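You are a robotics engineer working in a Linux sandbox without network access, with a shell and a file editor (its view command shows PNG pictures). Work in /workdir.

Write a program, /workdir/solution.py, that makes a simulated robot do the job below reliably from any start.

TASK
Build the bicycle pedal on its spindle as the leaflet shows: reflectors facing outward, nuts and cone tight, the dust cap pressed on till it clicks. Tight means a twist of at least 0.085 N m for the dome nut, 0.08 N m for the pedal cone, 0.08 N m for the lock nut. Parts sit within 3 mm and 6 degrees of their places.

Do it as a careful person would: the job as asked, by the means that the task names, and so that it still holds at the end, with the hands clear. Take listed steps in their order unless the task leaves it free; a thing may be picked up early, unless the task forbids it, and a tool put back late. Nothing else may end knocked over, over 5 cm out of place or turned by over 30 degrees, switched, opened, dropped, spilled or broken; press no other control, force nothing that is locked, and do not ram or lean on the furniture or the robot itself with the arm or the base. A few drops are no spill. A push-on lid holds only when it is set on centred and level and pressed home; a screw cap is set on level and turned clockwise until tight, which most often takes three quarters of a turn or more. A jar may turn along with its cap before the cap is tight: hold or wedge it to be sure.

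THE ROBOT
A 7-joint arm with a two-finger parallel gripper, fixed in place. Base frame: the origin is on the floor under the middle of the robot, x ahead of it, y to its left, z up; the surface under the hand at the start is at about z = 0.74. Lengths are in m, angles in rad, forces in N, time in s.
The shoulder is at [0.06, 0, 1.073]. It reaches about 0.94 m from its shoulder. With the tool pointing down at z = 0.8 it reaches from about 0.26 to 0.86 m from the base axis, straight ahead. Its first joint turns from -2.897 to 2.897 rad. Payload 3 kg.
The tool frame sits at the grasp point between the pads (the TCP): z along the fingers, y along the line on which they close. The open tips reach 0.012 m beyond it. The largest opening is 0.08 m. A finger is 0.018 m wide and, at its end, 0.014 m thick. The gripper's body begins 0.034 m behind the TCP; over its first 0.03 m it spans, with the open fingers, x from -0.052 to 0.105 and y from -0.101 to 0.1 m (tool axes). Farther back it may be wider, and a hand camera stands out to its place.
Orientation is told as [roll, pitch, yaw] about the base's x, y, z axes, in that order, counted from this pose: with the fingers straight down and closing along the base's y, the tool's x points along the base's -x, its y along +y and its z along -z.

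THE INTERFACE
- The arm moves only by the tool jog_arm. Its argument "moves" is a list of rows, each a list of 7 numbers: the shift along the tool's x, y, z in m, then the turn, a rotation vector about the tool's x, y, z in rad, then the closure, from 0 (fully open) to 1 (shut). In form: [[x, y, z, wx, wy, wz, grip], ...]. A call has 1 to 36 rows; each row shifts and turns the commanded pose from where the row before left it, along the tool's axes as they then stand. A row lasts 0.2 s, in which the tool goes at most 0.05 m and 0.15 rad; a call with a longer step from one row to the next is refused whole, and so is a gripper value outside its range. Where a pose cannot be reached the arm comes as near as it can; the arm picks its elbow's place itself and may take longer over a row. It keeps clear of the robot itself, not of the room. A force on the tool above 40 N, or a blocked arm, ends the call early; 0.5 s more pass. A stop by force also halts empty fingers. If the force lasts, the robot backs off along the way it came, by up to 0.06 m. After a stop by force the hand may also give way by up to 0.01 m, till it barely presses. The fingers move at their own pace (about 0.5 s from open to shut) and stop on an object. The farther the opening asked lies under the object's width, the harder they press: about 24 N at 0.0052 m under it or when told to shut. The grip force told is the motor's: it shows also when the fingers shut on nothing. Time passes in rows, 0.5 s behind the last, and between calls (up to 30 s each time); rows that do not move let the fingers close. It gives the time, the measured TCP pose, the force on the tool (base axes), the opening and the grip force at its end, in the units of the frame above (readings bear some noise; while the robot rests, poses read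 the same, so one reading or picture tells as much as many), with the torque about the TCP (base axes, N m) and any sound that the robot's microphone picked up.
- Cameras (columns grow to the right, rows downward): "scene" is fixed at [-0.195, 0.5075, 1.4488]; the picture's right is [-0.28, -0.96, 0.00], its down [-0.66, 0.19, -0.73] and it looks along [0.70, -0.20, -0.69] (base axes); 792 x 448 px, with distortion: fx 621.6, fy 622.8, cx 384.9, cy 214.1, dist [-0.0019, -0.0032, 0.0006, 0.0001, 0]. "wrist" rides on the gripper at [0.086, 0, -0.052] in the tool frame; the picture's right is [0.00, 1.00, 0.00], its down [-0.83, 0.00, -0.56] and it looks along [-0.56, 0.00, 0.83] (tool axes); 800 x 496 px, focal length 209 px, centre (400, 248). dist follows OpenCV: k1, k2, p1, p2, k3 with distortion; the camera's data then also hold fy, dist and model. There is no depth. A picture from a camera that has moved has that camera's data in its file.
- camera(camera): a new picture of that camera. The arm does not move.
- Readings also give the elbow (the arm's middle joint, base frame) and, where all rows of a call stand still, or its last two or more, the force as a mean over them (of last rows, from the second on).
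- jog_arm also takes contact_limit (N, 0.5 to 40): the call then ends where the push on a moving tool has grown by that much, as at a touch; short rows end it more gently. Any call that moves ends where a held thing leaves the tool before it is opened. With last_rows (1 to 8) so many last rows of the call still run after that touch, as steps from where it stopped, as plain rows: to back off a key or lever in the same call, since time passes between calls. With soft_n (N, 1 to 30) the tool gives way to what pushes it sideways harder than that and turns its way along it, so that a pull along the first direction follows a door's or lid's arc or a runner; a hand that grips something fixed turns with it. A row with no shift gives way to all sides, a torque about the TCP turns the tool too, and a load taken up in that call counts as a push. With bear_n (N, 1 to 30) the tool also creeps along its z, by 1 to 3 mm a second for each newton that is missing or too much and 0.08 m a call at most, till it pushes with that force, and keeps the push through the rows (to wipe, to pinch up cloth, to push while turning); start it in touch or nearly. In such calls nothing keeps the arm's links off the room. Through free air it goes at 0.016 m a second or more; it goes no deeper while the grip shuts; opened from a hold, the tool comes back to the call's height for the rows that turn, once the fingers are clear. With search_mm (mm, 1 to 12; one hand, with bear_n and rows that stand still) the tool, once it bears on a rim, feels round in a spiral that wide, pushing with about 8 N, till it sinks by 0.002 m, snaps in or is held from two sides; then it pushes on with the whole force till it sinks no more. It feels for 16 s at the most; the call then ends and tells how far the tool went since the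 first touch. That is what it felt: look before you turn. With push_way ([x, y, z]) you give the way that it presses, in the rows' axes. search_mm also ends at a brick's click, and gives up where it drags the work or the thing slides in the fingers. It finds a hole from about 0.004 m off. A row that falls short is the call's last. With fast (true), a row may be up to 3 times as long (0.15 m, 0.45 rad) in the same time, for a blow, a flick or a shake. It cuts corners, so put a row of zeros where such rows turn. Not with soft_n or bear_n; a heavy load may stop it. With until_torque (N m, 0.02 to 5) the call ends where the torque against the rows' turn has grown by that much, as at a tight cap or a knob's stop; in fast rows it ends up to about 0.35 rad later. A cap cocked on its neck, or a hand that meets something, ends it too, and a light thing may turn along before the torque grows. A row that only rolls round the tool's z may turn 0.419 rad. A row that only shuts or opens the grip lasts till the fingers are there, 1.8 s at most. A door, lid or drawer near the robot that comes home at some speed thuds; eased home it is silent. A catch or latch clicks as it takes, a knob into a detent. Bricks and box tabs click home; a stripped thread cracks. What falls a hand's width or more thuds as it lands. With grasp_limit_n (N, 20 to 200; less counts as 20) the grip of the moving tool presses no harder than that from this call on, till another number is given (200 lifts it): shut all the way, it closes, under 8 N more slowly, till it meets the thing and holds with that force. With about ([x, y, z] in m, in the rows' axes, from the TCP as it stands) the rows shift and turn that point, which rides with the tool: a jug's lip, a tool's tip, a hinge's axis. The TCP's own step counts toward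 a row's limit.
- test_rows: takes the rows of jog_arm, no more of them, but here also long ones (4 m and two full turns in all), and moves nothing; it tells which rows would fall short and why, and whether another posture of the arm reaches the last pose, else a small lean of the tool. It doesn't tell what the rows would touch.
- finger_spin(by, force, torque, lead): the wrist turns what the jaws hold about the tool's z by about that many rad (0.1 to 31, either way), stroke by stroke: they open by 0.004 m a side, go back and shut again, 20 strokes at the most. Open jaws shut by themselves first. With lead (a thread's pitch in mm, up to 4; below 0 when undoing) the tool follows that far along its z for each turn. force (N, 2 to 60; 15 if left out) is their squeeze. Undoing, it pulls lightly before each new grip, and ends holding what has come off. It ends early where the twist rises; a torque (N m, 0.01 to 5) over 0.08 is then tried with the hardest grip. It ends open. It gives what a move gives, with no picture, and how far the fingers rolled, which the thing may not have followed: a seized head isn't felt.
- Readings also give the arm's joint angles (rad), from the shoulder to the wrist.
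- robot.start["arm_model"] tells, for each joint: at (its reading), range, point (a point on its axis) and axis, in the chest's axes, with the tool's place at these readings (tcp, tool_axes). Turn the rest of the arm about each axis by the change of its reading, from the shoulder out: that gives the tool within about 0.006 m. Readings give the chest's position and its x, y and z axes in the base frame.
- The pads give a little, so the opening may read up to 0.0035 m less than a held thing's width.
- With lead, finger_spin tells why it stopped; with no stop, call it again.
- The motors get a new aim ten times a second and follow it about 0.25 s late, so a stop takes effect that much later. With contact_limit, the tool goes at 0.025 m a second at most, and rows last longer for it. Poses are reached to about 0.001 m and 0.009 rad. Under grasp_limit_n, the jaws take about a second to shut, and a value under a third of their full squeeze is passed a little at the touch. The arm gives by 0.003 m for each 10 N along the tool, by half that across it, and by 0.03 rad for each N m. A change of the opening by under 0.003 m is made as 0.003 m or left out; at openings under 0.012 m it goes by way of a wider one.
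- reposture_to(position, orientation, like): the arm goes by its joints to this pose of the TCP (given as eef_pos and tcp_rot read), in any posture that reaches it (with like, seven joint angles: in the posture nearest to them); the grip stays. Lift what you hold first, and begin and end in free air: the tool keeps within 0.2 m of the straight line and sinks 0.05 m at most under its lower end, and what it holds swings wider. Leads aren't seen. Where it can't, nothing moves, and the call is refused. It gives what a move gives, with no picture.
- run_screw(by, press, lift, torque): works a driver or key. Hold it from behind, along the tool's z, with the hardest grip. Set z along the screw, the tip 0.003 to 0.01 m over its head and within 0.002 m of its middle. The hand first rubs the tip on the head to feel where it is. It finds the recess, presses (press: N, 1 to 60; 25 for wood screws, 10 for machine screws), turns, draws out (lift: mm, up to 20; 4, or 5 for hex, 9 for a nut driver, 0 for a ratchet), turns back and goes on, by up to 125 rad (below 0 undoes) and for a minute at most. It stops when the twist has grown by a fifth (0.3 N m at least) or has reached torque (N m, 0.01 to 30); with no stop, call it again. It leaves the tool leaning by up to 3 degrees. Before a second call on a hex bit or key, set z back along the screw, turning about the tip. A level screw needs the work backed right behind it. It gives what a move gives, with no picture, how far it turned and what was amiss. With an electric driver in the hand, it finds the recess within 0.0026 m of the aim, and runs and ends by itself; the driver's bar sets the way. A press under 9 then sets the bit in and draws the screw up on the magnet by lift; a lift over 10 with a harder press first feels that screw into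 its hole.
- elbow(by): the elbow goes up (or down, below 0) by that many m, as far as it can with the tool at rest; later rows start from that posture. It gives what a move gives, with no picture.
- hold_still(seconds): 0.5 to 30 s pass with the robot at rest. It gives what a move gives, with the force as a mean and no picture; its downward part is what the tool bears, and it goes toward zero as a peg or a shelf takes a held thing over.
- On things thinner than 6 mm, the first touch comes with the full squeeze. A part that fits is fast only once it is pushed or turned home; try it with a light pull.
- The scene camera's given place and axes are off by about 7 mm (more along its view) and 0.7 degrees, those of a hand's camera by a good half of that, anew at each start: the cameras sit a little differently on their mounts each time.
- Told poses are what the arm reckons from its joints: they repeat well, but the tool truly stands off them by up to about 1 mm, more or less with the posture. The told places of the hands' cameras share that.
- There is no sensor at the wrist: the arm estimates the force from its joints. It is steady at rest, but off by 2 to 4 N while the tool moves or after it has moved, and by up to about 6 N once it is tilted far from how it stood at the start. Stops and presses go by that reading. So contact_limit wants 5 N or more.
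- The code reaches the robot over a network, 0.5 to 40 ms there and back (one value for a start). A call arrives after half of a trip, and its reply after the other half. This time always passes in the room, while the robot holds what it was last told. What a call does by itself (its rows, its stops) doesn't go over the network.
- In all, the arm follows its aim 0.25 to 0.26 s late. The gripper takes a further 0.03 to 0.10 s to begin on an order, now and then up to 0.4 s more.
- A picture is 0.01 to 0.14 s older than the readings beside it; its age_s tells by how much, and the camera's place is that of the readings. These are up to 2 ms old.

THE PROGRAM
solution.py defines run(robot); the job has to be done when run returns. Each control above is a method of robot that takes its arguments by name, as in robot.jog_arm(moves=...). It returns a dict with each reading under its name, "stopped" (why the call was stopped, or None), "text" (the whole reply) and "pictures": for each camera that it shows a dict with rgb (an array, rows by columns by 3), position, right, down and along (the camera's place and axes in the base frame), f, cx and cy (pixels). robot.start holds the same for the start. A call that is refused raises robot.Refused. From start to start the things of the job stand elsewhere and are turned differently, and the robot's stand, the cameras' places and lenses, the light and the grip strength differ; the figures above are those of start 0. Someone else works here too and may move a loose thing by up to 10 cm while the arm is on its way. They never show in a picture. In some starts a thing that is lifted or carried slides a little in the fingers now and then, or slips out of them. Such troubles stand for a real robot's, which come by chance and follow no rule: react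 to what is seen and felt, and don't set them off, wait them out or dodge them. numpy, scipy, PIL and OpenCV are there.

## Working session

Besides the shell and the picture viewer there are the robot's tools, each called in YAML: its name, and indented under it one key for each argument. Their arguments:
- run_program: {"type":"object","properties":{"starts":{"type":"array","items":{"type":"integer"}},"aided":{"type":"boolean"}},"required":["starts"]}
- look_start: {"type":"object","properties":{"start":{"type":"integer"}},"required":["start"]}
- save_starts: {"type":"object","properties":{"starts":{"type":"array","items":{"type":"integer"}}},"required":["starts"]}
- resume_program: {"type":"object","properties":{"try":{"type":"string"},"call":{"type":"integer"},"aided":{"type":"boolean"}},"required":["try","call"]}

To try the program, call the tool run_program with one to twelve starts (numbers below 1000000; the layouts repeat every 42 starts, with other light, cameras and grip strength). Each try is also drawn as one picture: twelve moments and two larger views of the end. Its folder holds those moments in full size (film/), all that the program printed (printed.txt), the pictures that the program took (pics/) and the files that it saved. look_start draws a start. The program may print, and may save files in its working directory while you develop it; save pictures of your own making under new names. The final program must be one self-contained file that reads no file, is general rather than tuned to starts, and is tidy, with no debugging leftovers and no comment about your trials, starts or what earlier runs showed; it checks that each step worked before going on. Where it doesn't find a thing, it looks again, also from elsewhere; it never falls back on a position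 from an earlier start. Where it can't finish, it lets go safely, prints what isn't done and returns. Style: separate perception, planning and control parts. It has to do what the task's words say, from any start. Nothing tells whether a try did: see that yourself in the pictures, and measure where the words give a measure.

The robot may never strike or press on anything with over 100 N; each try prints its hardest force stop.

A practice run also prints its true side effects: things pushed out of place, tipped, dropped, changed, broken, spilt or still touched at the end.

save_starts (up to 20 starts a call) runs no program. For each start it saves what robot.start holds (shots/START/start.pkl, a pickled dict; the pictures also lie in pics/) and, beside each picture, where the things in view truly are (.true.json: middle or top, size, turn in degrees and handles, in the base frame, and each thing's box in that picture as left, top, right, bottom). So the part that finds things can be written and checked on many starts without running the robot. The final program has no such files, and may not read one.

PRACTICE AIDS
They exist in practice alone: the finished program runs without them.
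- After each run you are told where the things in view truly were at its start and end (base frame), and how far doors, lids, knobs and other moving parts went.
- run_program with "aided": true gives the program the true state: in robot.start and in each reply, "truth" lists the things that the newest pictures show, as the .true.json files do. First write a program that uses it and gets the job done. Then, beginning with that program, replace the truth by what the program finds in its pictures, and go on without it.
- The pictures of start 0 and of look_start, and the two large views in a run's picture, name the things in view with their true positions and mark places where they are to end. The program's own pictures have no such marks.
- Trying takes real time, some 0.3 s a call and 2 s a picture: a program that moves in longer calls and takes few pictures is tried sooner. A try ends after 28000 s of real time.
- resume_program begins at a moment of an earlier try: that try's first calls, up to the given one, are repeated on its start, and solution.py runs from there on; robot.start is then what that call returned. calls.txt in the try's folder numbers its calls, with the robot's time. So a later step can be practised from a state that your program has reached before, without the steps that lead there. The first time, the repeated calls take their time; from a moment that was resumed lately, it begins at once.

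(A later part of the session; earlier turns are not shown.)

```bash
cd /workdir; cat src/a_geometry.py src/a_kit.py
```

```text
"""Builds the rubber-block bicycle pedal on its spindle.

Lengths are in mm, angles in rad, and poses are 4x4 matrices in the base frame.
"""
from dataclasses import dataclass
from functools import cached_property, lru_cache
from itertools import islice

import cv2
import numpy as np
from numpy import pi
from numpy.linalg import inv, norm
from scipy.ndimage import gaussian_filter1d
from scipy.spatial.transform import Rotation


# ======================================================================================
# Geometry
# ======================================================================================

def shift(x=0.0, y=0.0, z=0.0):
    pose = np.eye(4)
    pose[:3, 3] = x, y, z
    return pose


def turn(x=0.0, y=0.0, z=0.0):
    pose = np.eye(4)
    pose[:3, :3] = Rotation.from_rotvec([x, y, z]).as_matrix()
    return pose


def make_pose(axes, place):
    pose = shift(*place)
    pose[:3, :3] = Rotation.from_matrix(axes).as_matrix()
    return pose


def upright(x, y, z, yaw=0.0):
    return shift(x, y, z) @ turn(z=yaw)


def carry(pose, points):
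    return np.asarray(points) @ pose[:3, :3].T + pose[:3, 3]


def rotvec(pose):
    return Rotation.from_matrix(pose[:3, :3]).as_rotvec()


def yaw_of(pose):
    return np.arctan2(pose[1, 0], pose[0, 0])


def tilt_of(pose):
    return np.arccos(np.clip(pose[2, 2], -1, 1))


def wrap(angle, period=2 * pi):
    return (angle + period / 2) % period - period / 2


def polygon(radius, sides, x=0.0, y=0.0, phase=0.0):
    angles = phase + np.arange(sides) * 2 * pi / sides
    return np.c_[x + radius * np.cos(angles), y + radius * np.sin(angles)]


def rectangle(x0, x1, y0, y1):
    return np.array([[x0, y0], [x1, y0], [x1, y1], [x0, y1]], float)


class Shape:
    """A rigid model: sampled sharp edges, upright round rods, and convex solids that hide them."""

    def __init__(self):
        self.points, self.tangents, self.rods, self.solids, self.corners = [], [], [], [], []

    def line(self, start, end, count):
        start, end = np.array(start, float), np.array(end, float)
        self.points += [start + t * (end - start) for t in (np.arange(count) + 1) / (count + 1)]
        self.tangents += [(end - start) / norm(end - start)] * count
        return self

    def arc(self, radius, z, angles, x=0.0, y=0.0):
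        self.points += [[x + radius * np.cos(a), y + radius * np.sin(a), z] for a in angles]
        self.tangents += [[-np.sin(a), np.cos(a), 0] for a in angles]
        return self

    def ring(self, radius, z, count, x=0.0, y=0.0):
        return self.arc(radius, z, np.arange(count) * 2 * pi / count, x, y)

    def outline(self, corners, z, spacing):
        for a, b in zip(corners, np.roll(corners, -1, 0)):
            self.line([*a, z], [*b, z], max(2, round(norm(b - a) / spacing)))
        return self

    def solid(self, corners, z0, z1, pose=np.eye(4)):
        sides = np.roll(corners, -1, 0) - corners
        normals = np.c_[sides[:, 1], -sides[:, 0]] / norm(sides, axis=1)[:, None]
        limits = np.r_[(normals * corners).sum(1), z1, -z0]
        normals = np.r_[np.c_[normals, np.zeros(len(normals))], [[0, 0, 1], [0, 0, -1]]] @ pose[:3, :3].T
        self.solids.append((normals, limits + normals @ pose[:3, 3]))
        self.corners.append(carry(pose, [[*corner, z] for z in (z0, z1) for corner in corners]))
        return self

    def uprights(self, corners, z0, z1, count):
        for corner in corners:
            self.line([*corner, z0], [*corner, z1], count)
        return self

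    def rod(self, radius, z0, z1, count, x=0.0, y=0.0):
        self.rods.append((x, y, radius, np.linspace(z0, z1, count + 2)[1:-1]))
        return self.solid(polygon(radius, 16, x, y), z0, z1)

    @cached_property
    def wireframes(self):
        """For each solid, points all along its edges."""
        frames = []
        for corners in self.corners:
            low, high = np.split(corners, 2)
            ends = zip(np.r_[low, high, low], np.r_[np.roll(low, 1, 0), np.roll(high, 1, 0), high])
            frames.append(np.concatenate([np.linspace(a, b, 2 + int(norm(b - a) / 10)) for a, b in ends]))
        return frames

    @cached_property
    def skeleton(self):
        points = np.concatenate(self.wireframes)
        return points[np.unique(np.round(points / 3), axis=0, return_index=True)[1]]

    @cached_property
    def middle(self):
        return (self.skeleton.min(0) + self.skeleton.max(0)) / 2

    @cached_property
    def radius(self):
        return norm(self.skeleton - self.middle, axis=1).max()

    def edges(self, eye):
        """Points and tangents of all edges, with the rods' outlines as seen from eye."""
        points, tangents = [np.reshape(self.points, (-1, 3))], [np.reshape(self.tangents, (-1, 3))]
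        for x, y, radius, heights in self.rods:
            way = eye[:2] - [x, y]
            half = np.arccos(min(1, radius / norm(way)))
            for angle in np.arctan2(way[1], way[0]) + np.array([-half, half]):
                foot = [x + radius * np.cos(angle), y + radius * np.sin(angle), 0]
                points.append(foot + np.outer(heights, [0, 0, 1]))
                tangents.append(np.tile([0, 0, 1.0], (len(heights), 1)))
        return np.concatenate(points), np.concatenate(tangents)

    def hides(self, points, eye, grow=-0.25):
        hidden = np.zeros(len(points), bool)
        for normals, limits in self.solids:
            outside, rate = points @ normals.T - limits - grow, (eye - points) @ normals.T
            crossing = -outside / np.where(rate == 0, 1e-12, rate)
            enter = np.where(rate < 0, crossing, 0).max(1).clip(min=0)
            leave = np.where(rate >= 0, crossing, 1).min(1).clip(max=1)
            hidden |= enter < leave
        return hidden

    def distance(self, points):
        """A lower bound of each point's distance from the solids, below zero inside them."""
        return np.min([(points @ normals.T - limits).max(-1) for normals, limits in self.solids], axis=0)


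# ---- The kit. Each part has its origin at the foot of its bore, and z up. ----

TABLE_Z = 740.0
SPINDLE_TIP = 143.0
ROD_X, ROD_TIP = 28.0, 83.0
SIDES = (-1, 1)
STAND_BASE, TRAY_BOARD = rectangle(-62, 62, -36, 36), rectangle(-62, 122, -32, 91.3)


def stand_shape():
    shape = Shape()
    base, block = STAND_BASE, rectangle(-31.4, 31.4, -20.5, 20.5)
    shape.outline(base, 0.5, 6).outline(base, 7.3, 6).solid(base, 0, 7.3)
    shape.outline(block, 28.6, 8).solid(block, 7, 28.6)
    for a in SIDES:
        for b in SIDES:
            shape.outline(polygon(5.2, 6, 49 * a, 23 * b, pi / 6), 11.6, 1.7)
            shape.rod(2.9, 29, 40, 3, 24 * a, 15.85 * b).ring(1.45, 41.4, 8, 24 * a, 15.85 * b)
    shape.rod(8.8, 29, 36.7, 2).ring(8.8, 36.7, 16)
    shape.rod(4.5, 37, 119.1, 24).ring(4.5, 119.1, 20)
    return shape.rod(3.95, 119, 141.2, 14).ring(3.95, 141.2, 20).ring(3.0, SPINDLE_TIP, 24)


def add_plate(shape, z):
    for a in SIDES:
        shape.line([44 * a, -8, z], [44 * a, 8, z], 8).arc(15.5, z, a * np.linspace(1.02, 2.12, 8))
        for b in SIDES:
            shape.line([10 * a, 12.05 * b, z], [40 * a, 12.05 * b, z], 12)
            shape.arc(5, z, np.arctan2(b, a) + np.array([-0.45, 0, 0.45]), 39 * a, 7.05 * b)
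    return shape.solid(rectangle(-44, 44, -12, 12), 0, z).solid(polygon(15.5, 16), 0, z)


def plate_shape():
    shape = add_plate(Shape(), 4).ring(12.45, 4, 36)
    return shape.ring(2.95, 4, 14, ROD_X).ring(2.95, 4, 14, -ROD_X)


def frame_shape():
    shape = add_plate(Shape(), 2.8)
    shape.rod(12, 3, 79.3, 14).ring(11.95, 82.3, 36).ring(10, 83.3, 32).ring(5.1, 79.3, 20)
    for side in SIDES:
        x = ROD_X * side
        shape.rod(2.5, 3, 72.5, 10, x).ring(2.5, 72.5, 12, x).rod(2.5, 72.5, 80.5, 5, x).ring(1.6, ROD_TIP, 12, x)
    return shape


def tread_shape():
    slot = np.array([[15, 5.5], [11.7, 5.5], [11.7, 8.5], [7.7, 8.5]])
    block = rectangle(-12, 15, -11.95, 11.95)
    top = np.r_[block[:2], slot * [1, -1], slot[::-1], block[2:]]
    shape = Shape().outline(top, 68, 1.8).ring(3.1, 68, 20).outline(block, 0, 3)
    return shape.uprights(block, 0, 68, 14).solid(block, 0, 68)


def reflector_shape():
    back, lens = rectangle(-1.4, 1.4, -7.9, 7.9), rectangle(1.4, 4.8, -5, 5)
    shape = Shape().outline(back, 59, 1.2).outline(lens, 58.7, 1.2).outline(back, 0, 2)
    shape.uprights(back, 0, 59, 14).uprights(lens[1:3], 0, 58.7, 14)
    return shape.solid(back, 0, 59).solid(lens, 0, 58.7)


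def race_shape():
    return Shape().ring(9.3, 4.1, 40).ring(4.85, 4.1, 28).ring(9.3, 0.9, 24).solid(polygon(9.3, 16), 0.9, 4.1)


def dome_shape():
    shape = Shape().ring(6.9, 0, 28).rod(7, 0, 10, 8)
    return shape.ring(6.6, 10.2, 28).solid(polygon(4.5, 8), 10, 14)


def cone_shape():
    return Shape().ring(9.9, 10, 36).ring(4.2, 10, 28).ring(9.9, 1.5, 28).rod(10, 1.5, 10, 5)


def lock_nut_shape():
    corners = polygon(8, 6)
    shape = Shape().outline(corners, 8, 1.3).ring(4.45, 8, 28).outline(corners, 0, 3)
    return shape.uprights(corners, 0, 8, 2).solid(corners, 0, 8)


def cap_shape():
    return Shape().ring(14.9, 0, 36).ring(14.9, 31.4, 36).rod(14.9, 0, 31.4, 14)


def tray_shape():
    """The origin lies under the end plate's middle."""
    board, block = TRAY_BOARD, rectangle(-55, 35, 45.7, 83.2)
    shape = Shape().outline(board, 9.5, 6).outline(board, 0, 6).solid(board, 0, 9.5)
    return shape.outline(block, 25.7, 6).solid(block, 9.5, 25.7)


def leaflet_shape():
    """A sheet that leans on a prop. The origin is the middle of its front foot, and y points to its back."""
    shape = Shape().solid(np.array([[0, 0], [193, 0], [165, 265]]), -210, 210, turn(z=pi / 2) @ turn(x=pi / 2))
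    corners = np.array([[-210, 0, 0], [210, 0, 0], [210, 165, 265], [-210, 165, 265]])
    for a, b in zip(corners, np.roll(corners, 1, 0)):
        shape.line(a, b, 30)
    return shape


TRAY, LEAFLET = tray_shape(), leaflet_shape()
WHOLE_PEDAL = Shape().solid(rectangle(-44, 44, -12, 12), 38, 129).solid(polygon(15.5, 16), 38, 149)
STAND, PLATE, FRAME, TREAD, REFLECTOR = stand_shape(), plate_shape(), frame_shape(), tread_shape(), reflector_shape()
RACE, DOME, CONE, LOCK_NUT, CAP = race_shape(), dome_shape(), cone_shape(), lock_nut_shape(), cap_shape()

# ---- The hand, in the tool frame. ----

TIP = 12.0
PAD = np.array([[x, 0, z] for x in np.linspace(-9, 9, 10) for z in np.linspace(-6, TIP, 10)])
OPEN = 80.0
CAMERA_MOUNT = make_pose(np.array([[0, 1, 0], [-0.8275, 0, -0.5615], [-0.5615, 0, 0.8275]]).T, (86, 0, -52))
POINTING_DOWN = turn(y=pi)
SHOULDER = np.array([60.0, 0.0, 1073.0])
TWIST_MIDDLE, TWIST_SPAN = pi / 4, 2.86


def tool_pose(place, heading, lean=0.0):
    """The hand camera looks along heading, and lean swings the fingertips that way."""
    return upright(*place, heading) @ turn(y=-lean) @ POINTING_DOWN


def lean_of(up):
    """The lean at which a direction, given in the tool frame, points upward."""
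    return np.arctan2(-up[0], -up[2])


def heading_of(tool):
    return np.arctan2(-tool[0, 1], tool[1, 1])


def bearing_of(place):
    return np.arctan2(place[1] - SHOULDER[1], place[0] - SHOULDER[0])


def twist_of(tool):
    """The heading counted from the arm's own direction, within the wrist's range."""
    return wrap(heading_of(tool) - bearing_of(tool[:3, 3]) - TWIST_MIDDLE) + TWIST_MIDDLE


def swivel_between(start, goal):
    """The turn about the vertical from one tool pose to another, the way round that the wrist can go."""
    return twist_of(goal) - twist_of(start) + wrap(bearing_of(goal[:3, 3]) - bearing_of(start[:3, 3]))


@lru_cache
def hand_shape(gap):
    shape = Shape().solid(rectangle(-24, 24, -101, 101), -100, -34).solid(rectangle(-52, -28, -21, 21), -92, -53)
    for side in SIDES:
        for inner, outer, z0, z1 in ((0, 13.5, -6, TIP), (7, 20, -16, -6), (10, 26, -34, -16)):
            y0, y1 = sorted((side * (gap / 2 + inner), side * (gap / 2 + outer)))
            shape.solid(rectangle(-9, 9, y0, y1), z0, z1)
    return shape


CAMERA_HOUSING = Shape().solid(rectangle(78, 112, -16, 16), -78, -40).solid(rectangle(30, 90, -6, 6), -115, -62)


def resting(shape, *turns):
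    """The poses of a shape that is turned in each of these ways and set on the ground."""
    poses = []
    for pose in turns:
        points = carry(pose, shape.skeleton)
        poses.append(shift(*-carry(pose, [0, 0, shape.middle[2]])[:2], -points[:, 2].min()) @ pose)
    return (np.eye(4), *poses)


def lying(*spins, tip=pi / 2):
    return [turn(y=tip) @ turn(z=spin) for spin in spins]


UPSIDE_DOWN = turn(y=pi)
ALL_ROUND, QUARTERS = tuple(np.arange(24) * pi / 12), tuple(np.arange(4) * pi / 2)


@dataclass(frozen=True, eq=False)
class Kind:
    """A kind of part, and how the hand holds it. Headings are the hand's, counted from the part's x."""
    name: str
    shape: Shape
    colour: str
    period: float               # turn about its bore after which it looks the same; 0 if it is round
    bore: float                 # radius of the hole or hollow in its top
    width: float                # between the jaws
    grip_height: float          # of the TCP over its foot, when it is fitted
    headings: tuple             # with which it can be fitted
    rests: tuple                # ways in which it can rest on the table, upright first
    slant: float = 0.0          # how far the hand may lean when it is fitted
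    steadiness: float = 0.03    # tilt from which it rights itself when it is let go
    spare_grips: tuple = ()     # headings and widths with which it can be moved, but not fitted

    @property
    def grips(self):
        return [(heading, self.width) for heading in self.headings] + list(self.spare_grips)

    @property
    def tall(self):
        return self.grip_height > 40


RACE_KIND = Kind("ball race", RACE, "pale brass", 0, 5, 18.6, 12.3, ALL_ROUND, resting(RACE), slant=0.15)
FRAME_KIND = Kind("frame", FRAME, "steel", pi, 10, 24, 80, tuple(np.radians([-15, 15, 165, 195])),
                  resting(FRAME, *lying(pi / 2 - 0.09, pi / 2 + 0.09, tip=1.614), UPSIDE_DOWN), steadiness=0.08,
                  spare_grips=(*((heading + pi / 4, 24) for heading in QUARTERS), (pi / 2, 61), (-pi / 2, 61)))
TREAD_KIND = Kind("tread", TREAD, "black", 2 * pi, 0, 24, 70, (pi, 0), resting(TREAD, *lying(*QUARTERS), UPSIDE_DOWN),
                  steadiness=0.08, spare_grips=tuple((a, 24 * abs(np.cos(a)) + 27 * abs(np.sin(a))) for a in ALL_ROUND))
REFLECTOR_KIND = Kind("reflector", REFLECTOR, "orange", 2 * pi, 0, 15.8, 59, (pi, 0),
                      resting(REFLECTOR, *lying(0, pi, pi / 2)), slant=0.1)
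PLATE_KIND = Kind("end plate", PLATE, "steel", pi, 13, 31, 8, (0, pi), resting(PLATE), slant=0.1)
DOME_KIND = Kind("dome nut", DOME, "brass", 0, 0, 14, 12.8, ALL_ROUND, resting(DOME, *lying(0)), steadiness=0.35)
CONE_KIND = Kind("cone", CONE, "dark steel", 0, 0, 20, 12.8, ALL_ROUND, resting(CONE, *lying(0), UPSIDE_DOWN),
                 steadiness=0.4)
LOCK_NUT_KIND = Kind("lock nut", LOCK_NUT, "steel", pi / 3, 4.8, 14, 12.8, ALL_ROUND[::4],
                     resting(LOCK_NUT, *lying(pi / 6)), steadiness=0.5, spare_grips=tuple((a, 16) for a in ALL_ROUND))
CAP_KIND = Kind("dust cap", CAP, "black", 0, 0, 30, 32, ALL_ROUND, resting(CAP, *lying(0), UPSIDE_DOWN),
                steadiness=0.3)

LOOSE_KINDS = (FRAME_KIND, TREAD_KIND, TREAD_KIND, CAP_KIND, CONE_KIND, DOME_KIND, DOME_KIND, LOCK_NUT_KIND)
TRAY_PLACES = ((RACE_KIND, upright(91.5, 1.5, 20)), (RACE_KIND, upright(84.5, 64.5, 20)),
               (REFLECTOR_KIND, upright(15.9, 64.5, 10)), (REFLECTOR_KIND, upright(-35.9, 64.5, 10, pi)),
               (PLATE_KIND, upright(0, 0, 22)))


@dataclass(eq=False)
class Part:
    kind: Kind
    pose: np.ndarray            # as last known
    place: np.ndarray = None    # in the tray's frame, as long as it is there
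    lost: bool = False
    fitted: bool = False
```

```bash
cd /workdir; cat src/b_fitting.py
```

```text
# ======================================================================================
# Perception
# ======================================================================================

class View:
    """A picture with its camera. For the hand camera, also the tool's pose and the jaws' opening."""

    def __init__(self, picture, mount=None, gap=None):
        self.image = picture["rgb"].astype(np.float32)
        self.focal = np.array([picture["f"], picture.get("fy", picture["f"])])
        self.centre = np.array([picture["cx"], picture["cy"]]) - 0.5
        axes = np.array([picture["right"], picture["down"], picture["along"]]).T
        self.camera = make_pose(axes, 1000 * np.asarray(picture["position"]))
        self.hand = []
        if mount is not None:
            self.tool = self.camera @ inv(CAMERA_MOUNT)
            self.camera = self.tool @ mount
            self.hand = [(hand_shape(round(gap)), self.tool)]

    @property
    def eye(self):
        return self.camera[:3, 3]

    def project(self, points):
        local = (points - self.eye) @ self.camera[:3, :3]
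        return local[..., :2] / local[..., 2:].clip(min=1e-3) * self.focal + self.centre

    def frames(self, pixels, border=3):
        return ((pixels >= border) & (pixels < np.array(self.image.shape[1::-1]) - 1 - border)).all(-1)

    def blocked(self, points, things):
        hidden = np.zeros(len(points), bool)
        for shape, pose in [*self.hand, *things]:
            back = inv(pose)
            hidden |= shape.hides(carry(back, points), carry(back, self.eye), grow=0.5)
        return hidden

    def silhouettes(self, things):
        """The picture's mask of the hand and the things."""
        mask = np.zeros(self.image.shape[:2], np.uint8)
        for shape, pose in [*self.hand, *things]:
            for points in shape.wireframes:
                points = carry(pose, points)
                points = points[(points - self.eye) @ self.camera[:3, 2] > 2]
                if len(points) > 2:
                    cv2.fillConvexPoly(mask, cv2.convexHull(self.project(points).round().astype(np.int32)), 1)
        return cv2.dilate(mask, np.ones((5, 5)))

    def model_edges(self, shape, pose, things=()):
        """The edge points of a shape that this view can show, their pixels and the edges' normals there."""
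        eye = carry(inv(pose), self.eye)
        local, tangents = shape.edges(eye)
        points = carry(pose, local)
        pixels = self.project(points)
        along = self.project(carry(pose, local + 0.1 * tangents)) - pixels
        normals = along[:, ::-1] * [1, -1] / norm(along, axis=1, keepdims=True).clip(min=1e-9)
        shown = self.frames(pixels) & ~shape.hides(local, eye) & ~self.blocked(points, things)
        return points[shown], pixels[shown], normals[shown]

    def nearest_edges(self, pixels, normals, reach):
        """How far along each normal the picture has an edge, and how distinct that is (0 to 1)."""
        steps = np.arange(-reach - 2, reach + 2.01, 0.25)
        sideways = normals[:, ::-1] * [-1, 1]
        profile = 0
        for offset in (-0.8, 0, 0.8):
            places = (pixels + offset * sideways)[:, None] + steps[:, None] * normals[:, None]
            profile += cv2.remap(self.image, places.astype(np.float32), None, cv2.INTER_CUBIC,
                                 borderMode=cv2.BORDER_REPLICATE) / 3
        slope = 4 * norm(gaussian_filter1d(profile, 2.0, axis=1, order=1), axis=2)
        before, middle, after, steps = slope[:, :-2], slope[:, 1:-1], slope[:, 2:], steps[1:-1]
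        peaks = (middle >= before) & (middle > after) & (middle > 3) & (abs(steps) <= reach)
        merit = peaks * np.sqrt(middle) * np.exp(-0.72 * (steps / reach) ** 2)
        best = np.arange(len(pixels)), merit.argmax(1)
        a, b, c = before[best], middle[best], after[best]
        offsets = steps[best[1]] + 0.125 * (a - c) / np.minimum(a - 2 * b + c, -1e-6)
        return offsets.clip(-reach, reach), peaks[best] * b ** 2 / (b ** 2 + 100)


def nudged(pose, step):
    """The pose shifted along, and turned about, the base's axes at its own origin."""
    return shift(*(pose[:3, 3] + step[:3])) @ turn(*step[3:]) @ shift(*-pose[:3, 3]) @ pose


def edge_equations(view, shape, pose, things, reach):
    """Edge misses in pixels, their weights, and their derivatives by the shape's and the camera's pose."""
    points, pixels, normals = view.model_edges(shape, pose, things)
    if len(points) == 0:
        return np.zeros(0), np.zeros(0), np.zeros((0, 12))
    misses, weights = view.nearest_edges(pixels, normals, reach)
    local = carry(inv(view.camera), points)
    across = normals * view.focal / local[:, 2:]
    by_local = np.c_[across, -(across * local[:, :2]).sum(1) / local[:, 2]]
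    by_point = by_local @ view.camera[:3, :3].T
    return misses, weights, np.c_[by_point, np.cross(points - pose[:3, 3], by_point),
                                  -by_local, -np.cross(local, by_local)]


def robust_step(misses, weights, slopes, reach, sigma, so_far):
    """The parameter step that best explains the edge misses, held back by a prior of the given spread."""
    step = np.zeros(len(sigma))
    for _ in range(5):
        trust = weights / (1 + ((misses - slopes @ step) / (reach / 4)) ** 2) / (reach / 2) ** 2
        normal = (slopes.T * trust) @ slopes + np.diag(sigma ** -2.0)
        step = np.linalg.solve(normal, (slopes.T * trust) @ misses - so_far / sigma ** 2)
    return step


ON_TABLE = np.array([20, 20, 0.15, 1e-5, 1e-5, 0.5])
FINE, COARSE = (2.5, 2, 1.5, 1.5), (6, 5, 4, 3, 2.5, 2, 1.5, 1.5)


def fit_pose(shape, guess, views, sigma=ON_TABLE, reaches=FINE, things=(), axes=np.eye(3), pivot=np.eye(4)):
    """Pulls a shape's edges onto those of the pictures.

    sigma is the guess's spread along axes, and about axes through the shape's own point pivot.
    """
    basis = np.kron(np.eye(2), axes)
    total = np.zeros(6)
    for reach in (*reaches, None):
        pose = nudged(guess @ pivot, basis @ total) @ inv(pivot)
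        if reach is None:
            return pose
        misses, weights, slopes = map(np.concatenate, zip(*(edge_equations(v, shape, pose, things, reach)
                                                            for v in views)))
        slopes[:, 3:6] -= np.cross((pose @ pivot - pose)[:3, 3], slopes[:, :3])
        total += robust_step(misses, weights, slopes[:, :6] @ basis, reach, np.asarray(sigma, float), total)


def agreement(shape, pose, views, things=()):
    """The share of a shape's edges that the pictures show where they should be (0 to 1)."""
    misses, weights, _ = map(np.concatenate, zip(*(edge_equations(v, shape, pose, things, 1.5) for v in views)))
    return np.sum(np.sqrt(weights) * np.exp(-(misses / 0.8) ** 2)) / max(len(misses), 25)


def best_fit(shape, guesses, views, sigma, things=(), **how):
    """Fits from each guess, the likeliest first; returns the pose that agrees best, and its agreement."""
    rough = [fit_pose(shape, guess, views, sigma, (5, 3.5, 2.5), things, **how) for guess in guesses]
    merits = [agreement(shape, pose, views, things) + 0.03 * (i == 0) for i, pose in enumerate(rough)]
    fine = [fit_pose(shape, rough[i], views, sigma, FINE, things, **how) for i in np.argsort(merits)[-3:]]
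    return max(((pose, agreement(shape, pose, views, things)) for pose in fine), key=lambda pair: pair[1])


def fit_mount(stand, mount, views, reaches, swing):
    """Pulls the stand's pose and the hand camera's mount onto the views; returns both, and their agreement."""
    sigma = np.array([20, 20, 0.02, 1e-5, 1e-5, 0.5, 10, 10, 10, swing, swing, swing])
    total = np.zeros(12)
    for reach in (*reaches, None):
        pose, true_mount = nudged(stand, total[:6]), mount @ shift(*total[6:9]) @ turn(*total[9:])
        for view in views:
            view.camera = view.tool @ true_mount
        if reach is None:
            return pose, true_mount, agreement(STAND, pose, views)
        misses, weights, slopes = map(np.concatenate, zip(*(edge_equations(v, STAND, pose, (), reach)
                                                            for v in views)))
        total += robust_step(misses, weights, slopes, reach, sigma, total)


def best_of(results):
    return max(results, key=lambda result: result[-1], default=(None, 0.0))


def calibrate(stand, near, far):
    """Finds the stand's pose and the hand camera's true mount together, from views round the stand and from afar."""
    guesses = [CAMERA_MOUNT @ shift(x, y, z) for x in (-4, 0, 4) for y in (-4, 0, 4) for z in (-7, 0, 7)]
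    rough = sorted((fit_mount(stand, mount, near, (5, 4, 3, 2.5), 3e-4) for mount in guesses), key=lambda r: -r[2])
    stand, mount, _ = best_of(fit_mount(*result[:2], near, (3, 2.5, 2, 1.5), 0.002) for result in rough[:4])
    return fit_mount(stand, mount, near + far, (2.5, 2, 2, 1.5, 1.5, 1.5), 0.01)
```

```bash
cd /workdir; cat src/c_search.py
```

```text
TABLE_RGB = np.array([101, 130, 110], np.float32)
SOFTNESS = (0.05, 0.05, 0.12)
# Ranges of redness, yellowness and brightness, in a picture that is balanced on the green of the table.
COLOURS = {
    "table": [((-0.34, -0.14), (0.07, 0.27), (0.4, 1.7))],
    "steel": [((-0.11, 0.07), (-0.07, 0.11), (0.76, 9))],
    "black": [((-0.25, 0.15), (-0.07, 0.25), (-1, 0.38)), ((-0.11, 0.08), (-0.06, 0.11), (-1, 0.8))],
    "dark steel": [((-0.25, 0.15), (-0.07, 0.25), (-1, 0.42)), ((-0.11, 0.08), (-0.08, 0.11), (-1, 1.1))],
    "blue": [((-0.2, -0.03), (-0.28, -0.06), (0.2, 0.9))],
    "wood": [((0.13, 0.37), (0.16, 0.44), (0.35, 1.7))],
    "brass": [((-0.08, 0.33), (0.4, 1.0), (0.2, 9))],
    "pale brass": [((0.02, 0.2), (0.06, 0.33), (0.8, 9))],
    "orange": [((0.38, 1.5), (0.3, 1.2), (0.2, 9))],
}


def table_rgb(views):
    pixels = np.concatenate([view.image[::3, ::3].reshape(-1, 3) for view in views])
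    red, green, blue = (pixels + 4).T
    greenish = pixels[(green > 1.13 * red) & (green > 1.1 * blue)]
    return np.median(greenish, axis=0) if len(greenish) > 100 else TABLE_RGB


def colour_map(image, colour):
    """How surely each pixel of a balanced picture has that colour (0 to 1)."""
    red, green, blue = cv2.split(image)
    level = (red + green + blue) / 3
    features = (red - green) / (level + 12), (green - blue) / (level + 12), level / float(TABLE_RGB.mean())
    return np.max([np.min([np.minimum(value - low, high - value) / soft + 0.5
                           for value, (low, high), soft in zip(features, ranges, SOFTNESS)], axis=0)
                   for ranges in COLOURS[colour]], axis=0).clip(0, 1)


def grid(centre, radius, step):
    span = np.arange(-radius, radius + step / 2, step)
    return np.stack([*np.meshgrid(span, span, indexing="ij"), np.zeros((len(span),) * 2)], -1) + centre


class Evidence:
    """Views that are asked together which colour a point in the room has. Screens are left out of them."""

    def __init__(self, views, screens=()):
        self.views = views
        self.clear = [1 - view.silhouettes(screens).astype(np.float32) for view in views]
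        greens = {mounted: table_rgb([view for view in views if bool(view.hand) == mounted])
                  for mounted in {bool(view.hand) for view in views}}
        self.images = [view.image * (TABLE_RGB / greens[bool(view.hand)]) for view in views]
        self.maps = {}

    def readings(self, colour, points):
        """For each view, how surely a table of points has the colour, and how well the view shows them."""
        if colour not in self.maps:
            self.maps[colour] = [np.dstack([colour_map(image, colour) * clear, clear])
                                 for image, clear in zip(self.images, self.clear)]
        points = points.astype(np.float32)
        for view, layers in zip(self.views, self.maps[colour]):
            local = cv2.transform(points, inv(view.camera)[:3])
            depth = local[..., 2].clip(min=1)
            columns, rows = (local[..., i] / depth * float(view.focal[i]) + float(view.centre[i]) for i in (0, 1))
            sure, shown = cv2.split(cv2.remap(layers, columns, rows, cv2.INTER_LINEAR))
            yield sure, shown, float(view.focal[0]) / depth.clip(min=150)

    def share(self, colour, points):
        """The share of the views that show the points in the colour; sharper views count more."""
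        total, weight = 0, 0.05
        for sure, shown, sharpness in self.readings(colour, points):
            total, weight = total + sure * sharpness, weight + shown * sharpness
        return total / weight

    def ever(self, colour, points):
        """How surely any one view shows the points in the colour."""
        return np.max([sure * (sharpness > 0.3) for sure, _, sharpness in self.readings(colour, points)], axis=0)

    def peaks(self, colour, centre, radius, size, least):
        """Places on the level of centre where a patch of about that size has the colour, the surest first."""
        points = grid(centre, radius, size / 4)
        level = cv2.GaussianBlur(self.share(colour, points) ** 2, (0, 0), 1.2)
        found = (level == cv2.dilate(level, np.ones((7, 7)))) & (level > least)
        return points[found][np.argsort(-level[found])]

    def match(self, pattern, poses):
        """How well a pattern of (points, colour, weight) fits at each of the poses."""
        return sum(weight * (self.share(colour, points @ poses[:, :3, :3].swapaxes(1, 2) + poses[:, None, :3, 3])
                             ** 2).mean(1) for points, colour, weight in pattern)

    def search(self, pattern, centre, radius, yaws, rounds=3):
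        """The best upright pose of a pattern near centre, and its match."""
        yaws, step = np.array(yaws, float), radius / 3
        spread = np.ptp(yaws) / max(len(yaws) - 1, 1)
        for _ in range(rounds):
            places = grid(centre, radius, step).reshape(-1, 3)
            poses = np.repeat([turn(z=yaw) for yaw in yaws], len(places), axis=0)
            poses[:, :3, 3] = np.tile(places, (len(yaws), 1))
            scores = self.match(pattern, poses)
            best = poses[scores.argmax()]
            centre, radius, step, spread = best[:3, 3], step, step / 2, spread / 2
            yaws = np.unique(yaw_of(best) + spread * np.arange(-2, 3))
        return best, scores.max()


def probes(shape, pose, near, far, count=70, tops_only=False):
    """Points over the ground whose distance from a shape lies in a range; inside, it is below zero."""
    corners = carry(pose, shape.skeleton)
    low, high = corners.min(0) - max(far, 0), corners.max(0) + max(far, 0)
    points = np.random.default_rng(0).uniform(np.r_[low[:2], max(low[2], 0)], high, (40000, 3))
    distances = shape.distance(carry(inv(pose), points))
    points = points[(distances > near) & (distances < far)]
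    if tops_only:
        points = points[shape.distance(carry(inv(pose), points + [0, 0, 2.5])) > 0]
    return points[:count]


def rim(corners, margin, z=0.0, count=12):
    """Points round a rectangle, a margin outside it."""
    corners = corners + margin * np.sign(corners - corners.mean(0))
    points = np.concatenate([np.linspace(a, b, count, endpoint=False) for a, b in zip(corners, np.roll(corners, 1, 0))])
    return np.c_[points, np.full(len(points), z)]


def stand_pattern():
    return [(probes(STAND, np.eye(4), -2, -0.5, tops_only=True), "blue", 0.5), (rim(STAND_BASE, -5, 7), "blue", 0.5),
            (rim(STAND_BASE, 8), "blue", -1.0), (rim(STAND_BASE, 12), "table", 0.3)]


def tray_pattern():
    pattern = [(rim(TRAY_BOARD, -7, 9.5), "wood", 0.7), (rim(TRAY_BOARD, 8), "wood", -0.7)]
    for kind, place in TRAY_PLACES[2:]:
        pattern.append((probes(kind.shape, place, -9, -0.5, 30), kind.colour, 0.3))
    return pattern


def leaflet_pattern():
    across, up = np.meshgrid(np.linspace(-202, 202, 16), [0.03, 0.2, 0.5, 0.8, 0.97])
    sheet = np.c_[across.ravel(), 165 * up.ravel(), 265 * up.ravel()]
    front = np.c_[across[0], np.full(16, -10), np.zeros(16)]
    sides = np.array([[222 * side, y, 0] for side in SIDES for y in (-10, 0, 10, 20)])
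    return [(sheet, "steel", 0.3), (sheet[:16], "steel", 0.3), (sheet, "table", -1.0), (sheet[:16], "table", -0.5),
            (front, "table", 0.4), (sides, "table", 0.3)]


STAND_PATTERN, TRAY_PATTERN, LEAFLET_PATTERN = stand_pattern(), tray_pattern(), leaflet_pattern()


def on_table(point):
    return np.array([point[0], point[1], TABLE_Z])


def find_work(evidence, centre, radius):
    """The poses of the pedal's tray, within a radius of centre, and of the stand beside it; or None."""
    seeds = evidence.peaks("wood", on_table(centre) + [0, 0, 10], radius, 80, 0.1)[:8]
    tray, match = best_of(evidence.search(TRAY_PATTERN, on_table(seed), 75, ALL_ROUND, 4) for seed in seeds)
    if match < 0.55:
        return None
    seeds = evidence.peaks("blue", on_table(tray[:3, 3]) + [0, 0, 12], 330, 50, 0.05)[:5]
    stand, match = best_of(evidence.search(STAND_PATTERN, on_table(seed), 30, ALL_ROUND[:12], 4) for seed in seeds)
    return (tray, stand) if match > 0.45 else None


def refined(evidence, pattern, pose):
    return evidence.search(pattern, pose[:3, 3], 12, yaw_of(pose) + np.arange(-2, 3) * 0.04)[0]


def follow_tray(tray, views):
    """The tray's pose: as it was, unless the views bear out another one nearby much better."""
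    rough = Evidence(views).search(TRAY_PATTERN, tray[:3, 3], 120, yaw_of(tray) + np.arange(-4, 5) * 0.15, 5)[0]
    poses = [fit_pose(TRAY, guess, views, ON_TABLE, COARSE) for guess in (tray, rough)]
    scores = [agreement(TRAY, pose, views) for pose in poses]
    return poses[int(scores[1] > scores[0] + 0.1)] if max(scores) > 0.3 else tray


def find_leaflet(evidence, stand):
    """The leaflet stands behind the work and faces the robot."""
    yaws = bearing_of(stand[:3, 3]) - pi / 2 + np.arange(-9, 10) * pi / 18
    seeds = grid(stand[:3, 3], 280, 140).reshape(-1, 3)
    rough = sorted((evidence.search(LEAFLET_PATTERN, seed, 60, yaws, 1) for seed in seeds), key=lambda pair: -pair[1])
    return best_of(evidence.search(LEAFLET_PATTERN, pose[:3, 3], 45, yaw_of(pose) + np.arange(-2, 3) * 0.08, 4)
                   for pose, _ in rough[:3])[0]


def own_points(kind, pose):
    """Points that have a part's colour from wherever they are seen. Upright steel faces only mirror the table."""
    points = probes(kind.shape, pose, -99, -0.8, 400, tops_only=kind.colour == "steel")
    return points[norm(carry(inv(pose), points)[:, :2], axis=1) > kind.bore][:70]


@lru_cache
def part_pattern(kind, rest):
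    pose = kind.rests[rest]
    return [(own_points(kind, pose), kind.colour, 1.0), (probes(kind.shape, pose, 2, 5), kind.colour, -1.0)]


def surroundings(shape, pose, margin=9.0):
    """Points on the table a margin outside a shape's footprint."""
    footprint, ways = carry(pose, shape.skeleton)[:, :2], polygon(1, 32)
    return np.c_[footprint[(ways @ footprint.T).argmax(1)] + margin * ways, np.full(32, TABLE_Z)]


def lookalikes(kind, pose):
    """The poses in which a part fills about the same room."""
    if kind.period < 2 * pi and tilt_of(pose) < 1:
        return [pose]
    middle = shift(*kind.shape.middle)
    spins = QUARTERS[::1 if kind is TREAD_KIND else 2] if kind.period == 2 * pi else (0,)
    flips = (np.eye(4), turn(x=pi)) if kind in (TREAD_KIND, DOME_KIND, CONE_KIND, CAP_KIND) else (np.eye(4),)
    poses = [pose @ middle @ turn(z=spin) @ flip @ inv(middle) for flip in flips for spin in spins]
    return poses if tilt_of(pose) > 1 else poses[:len(spins)]


def settle(kind, guesses, views, screens):
    """The pose of a resting part that the nearest views bear out best, and its agreement with them."""
    middle = carry(guesses[0], [kind.shape.middle])
    views = [view for view in views if view.frames(view.project(middle), 8)[0] and not view.blocked(middle, screens)[0]]
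    views = sorted(views, key=lambda view: norm(view.eye - middle))[:4]
    if not views:
        return guesses[0], 0.0
    standing = tilt_of(guesses[0]) < 0.5
    sigma = ON_TABLE * [1, 1, 1, 1, 1, 1e-4 if standing and not kind.period else 1]
    if kind is REFLECTOR_KIND and standing:
        sigma = np.array([5, 5, 0.2, 0.015, 0.015, 0.15])
    return best_fit(kind.shape, guesses, views, sigma, screens, pivot=shift(*kind.shape.middle))


def sightings(evidence, kind, rests, seed, screens):
    """(pose, merit) for each way of resting in which a part of that kind may be near the seed."""
    for rest in rests:
        period = kind.period if rest == 0 else 2 * pi
        yaws = np.arange(0, period - 0.01, pi / 12) if period else [0]
        footprint = norm(carry(kind.rests[rest], kind.shape.skeleton)[:, :2], axis=1).max()
        pose, match = evidence.search(part_pattern(kind, rest), seed, 0.8 * footprint, yaws, 4)
        pose = pose @ kind.rests[rest]
        around = surroundings(kind.shape, pose)
        covered = np.any([shape.distance(carry(inv(at), around + [0, 0, 2])) < 5 for shape, at in screens], axis=0)
        bare = np.maximum(evidence.ever("table", around[None])[0], covered).mean()
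        if match > 0.2 and bare > 0.55:
            pose, score = settle(kind, lookalikes(kind, pose), evidence.views, screens)
            yield pose, match + score - 0.6 * (1 - bare)


def find_parts(views, parts, centre, screens, any_way):
    """Gives each of the lost parts the best sighting of its kind on the table, if there is a convincing one."""
    evidence, found = Evidence(views, screens), []
    for colour in sorted({part.kind.colour for part in parts}):
        seeds = evidence.peaks(colour, on_table(centre) + [0, 0, 5], 520, 12, 0.1)
        if len(seeds):
            seeds = seeds[evidence.share("table", seeds[:, None] + np.c_[polygon(32, 16), [-5] * 16]).mean(1) > 0.25]
        for kind in {part.kind.name: part.kind for part in parts if part.kind.colour == colour}.values():
            rests = range(len(kind.rests) if any_way else 1)
            found += [(kind, *sighting) for seed in seeds
                      for sighting in sightings(evidence, kind, rests, on_table(seed), screens)]
    taken = []
    for kind, pose, merit in sorted(found, key=lambda sighting: -sighting[2]):
        part = next((part for part in parts if part.lost and part.kind is kind), None)
        middle = carry(pose, kind.shape.middle)
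        if merit > 0.85 and part and all(shape.distance(carry(inv(at), middle)) > 4 for shape, at in taken):
            part.pose, part.lost, part.place = pose, False, None
            taken.append((kind.shape, pose))
            note('found', kind.name, ps(pose), '%.2f' % merit)  #D


SEEN, SEATED = 0.4, 0.0
FRAME_PLAY = np.array([0.7, 0.7, 0.3, 0.008, 0.008, 0.04])


def hold_at_rest(kind, pose, view, screens):
    """The pose, in the tool frame, of a part that the jaws have just closed on."""
    hold = inv(view.tool) @ pose
    centred = view.tool @ shift(y=-carry(hold, kind.shape.middle * [0, 0, 1])[1]) @ hold
    spin = 1e-4 if not kind.period else 0.1
    seen = fit_pose(kind.shape, centred, [view], [1.5, 0.3, 0.1, 0.005, 0.005, spin], (4, 3, *FINE), screens,
                    axes=turn(z=heading_of(view.tool))[:3, :3], pivot=shift(*kind.shape.middle * [0, 0, 1]))
    note('  at rest: off', hold[:2, 3].round(2), 'change', (inv(view.tool) @ (seen - centred))[:3, 3].round(2), np.degrees(rotvec(seen @ inv(centred))).round(1), '%.2f' % agreement(kind.shape, seen, [view], screens))  #D
    return inv(view.tool) @ seen


def hold_in_flight(kind, hold, view):
    """The hold anew: in the fingers a part may slide along them, and a long one may swing between them."""
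    long = kind.tall or kind is PLATE_KIND
    sigma = [0.15, 0.15, 2.0, 0.005, 0.04 if long else 0.005, 0.04 if kind.period else 1e-4]
    guesses = [view.tool @ shift(z=4 + slide) @ turn(y=swing) @ shift(z=-4) @ hold
               for slide in (0, 3, 6) for swing in ((0, -0.1, 0.1) if long else (0,))]
    seen, score = best_fit(kind.shape, guesses, [view], sigma, axes=view.tool[:3, :3],
                           pivot=shift(*carry(inv(hold), [0, 0, 4])))
    note('  in flight: change', (inv(view.tool) @ seen - hold)[:3, 3].round(2), np.degrees(rotvec(inv(view.tool) @ seen @ inv(hold))).round(1), '%.2f <- %.2f' % (score, agreement(kind.shape, view.tool @ hold, [view])))  #D
    return inv(view.tool) @ seen


def fit_seated(kind, seat, rises, views, screens):
    """The pose of a part that is in its seat or stuck over it, and its agreement with the views."""
    spins = (0,) if not kind.period else np.arange(4) * pi / 12 if kind is LOCK_NUT_KIND else (0, -0.15, 0.15)
    sigma = [1.5, 1.5, 1.0, 0.015, 0.015, 0.08 if kind.period else 1e-4]
    return best_fit(kind.shape, [seat @ upright(0, 0, rise, spin) for rise in rises for spin in spins], views, sigma, screens)


def reflector_shows(seat, views, screens):
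    """How surely there is orange where a seated reflector's top is, and none above it."""
    evidence = Evidence(views, screens)
    top = np.array([[x, y, 57] for x in (0, 1.5, 3) for y in (-3, 0, 3)], float)
    inside, over = (evidence.share("orange", carry(seat, top + [0, 0, rise])[None]).mean() for rise in (0, 12))
    note('  orange %.2f over %.2f' % (inside, over))  #D
    return inside - over
```

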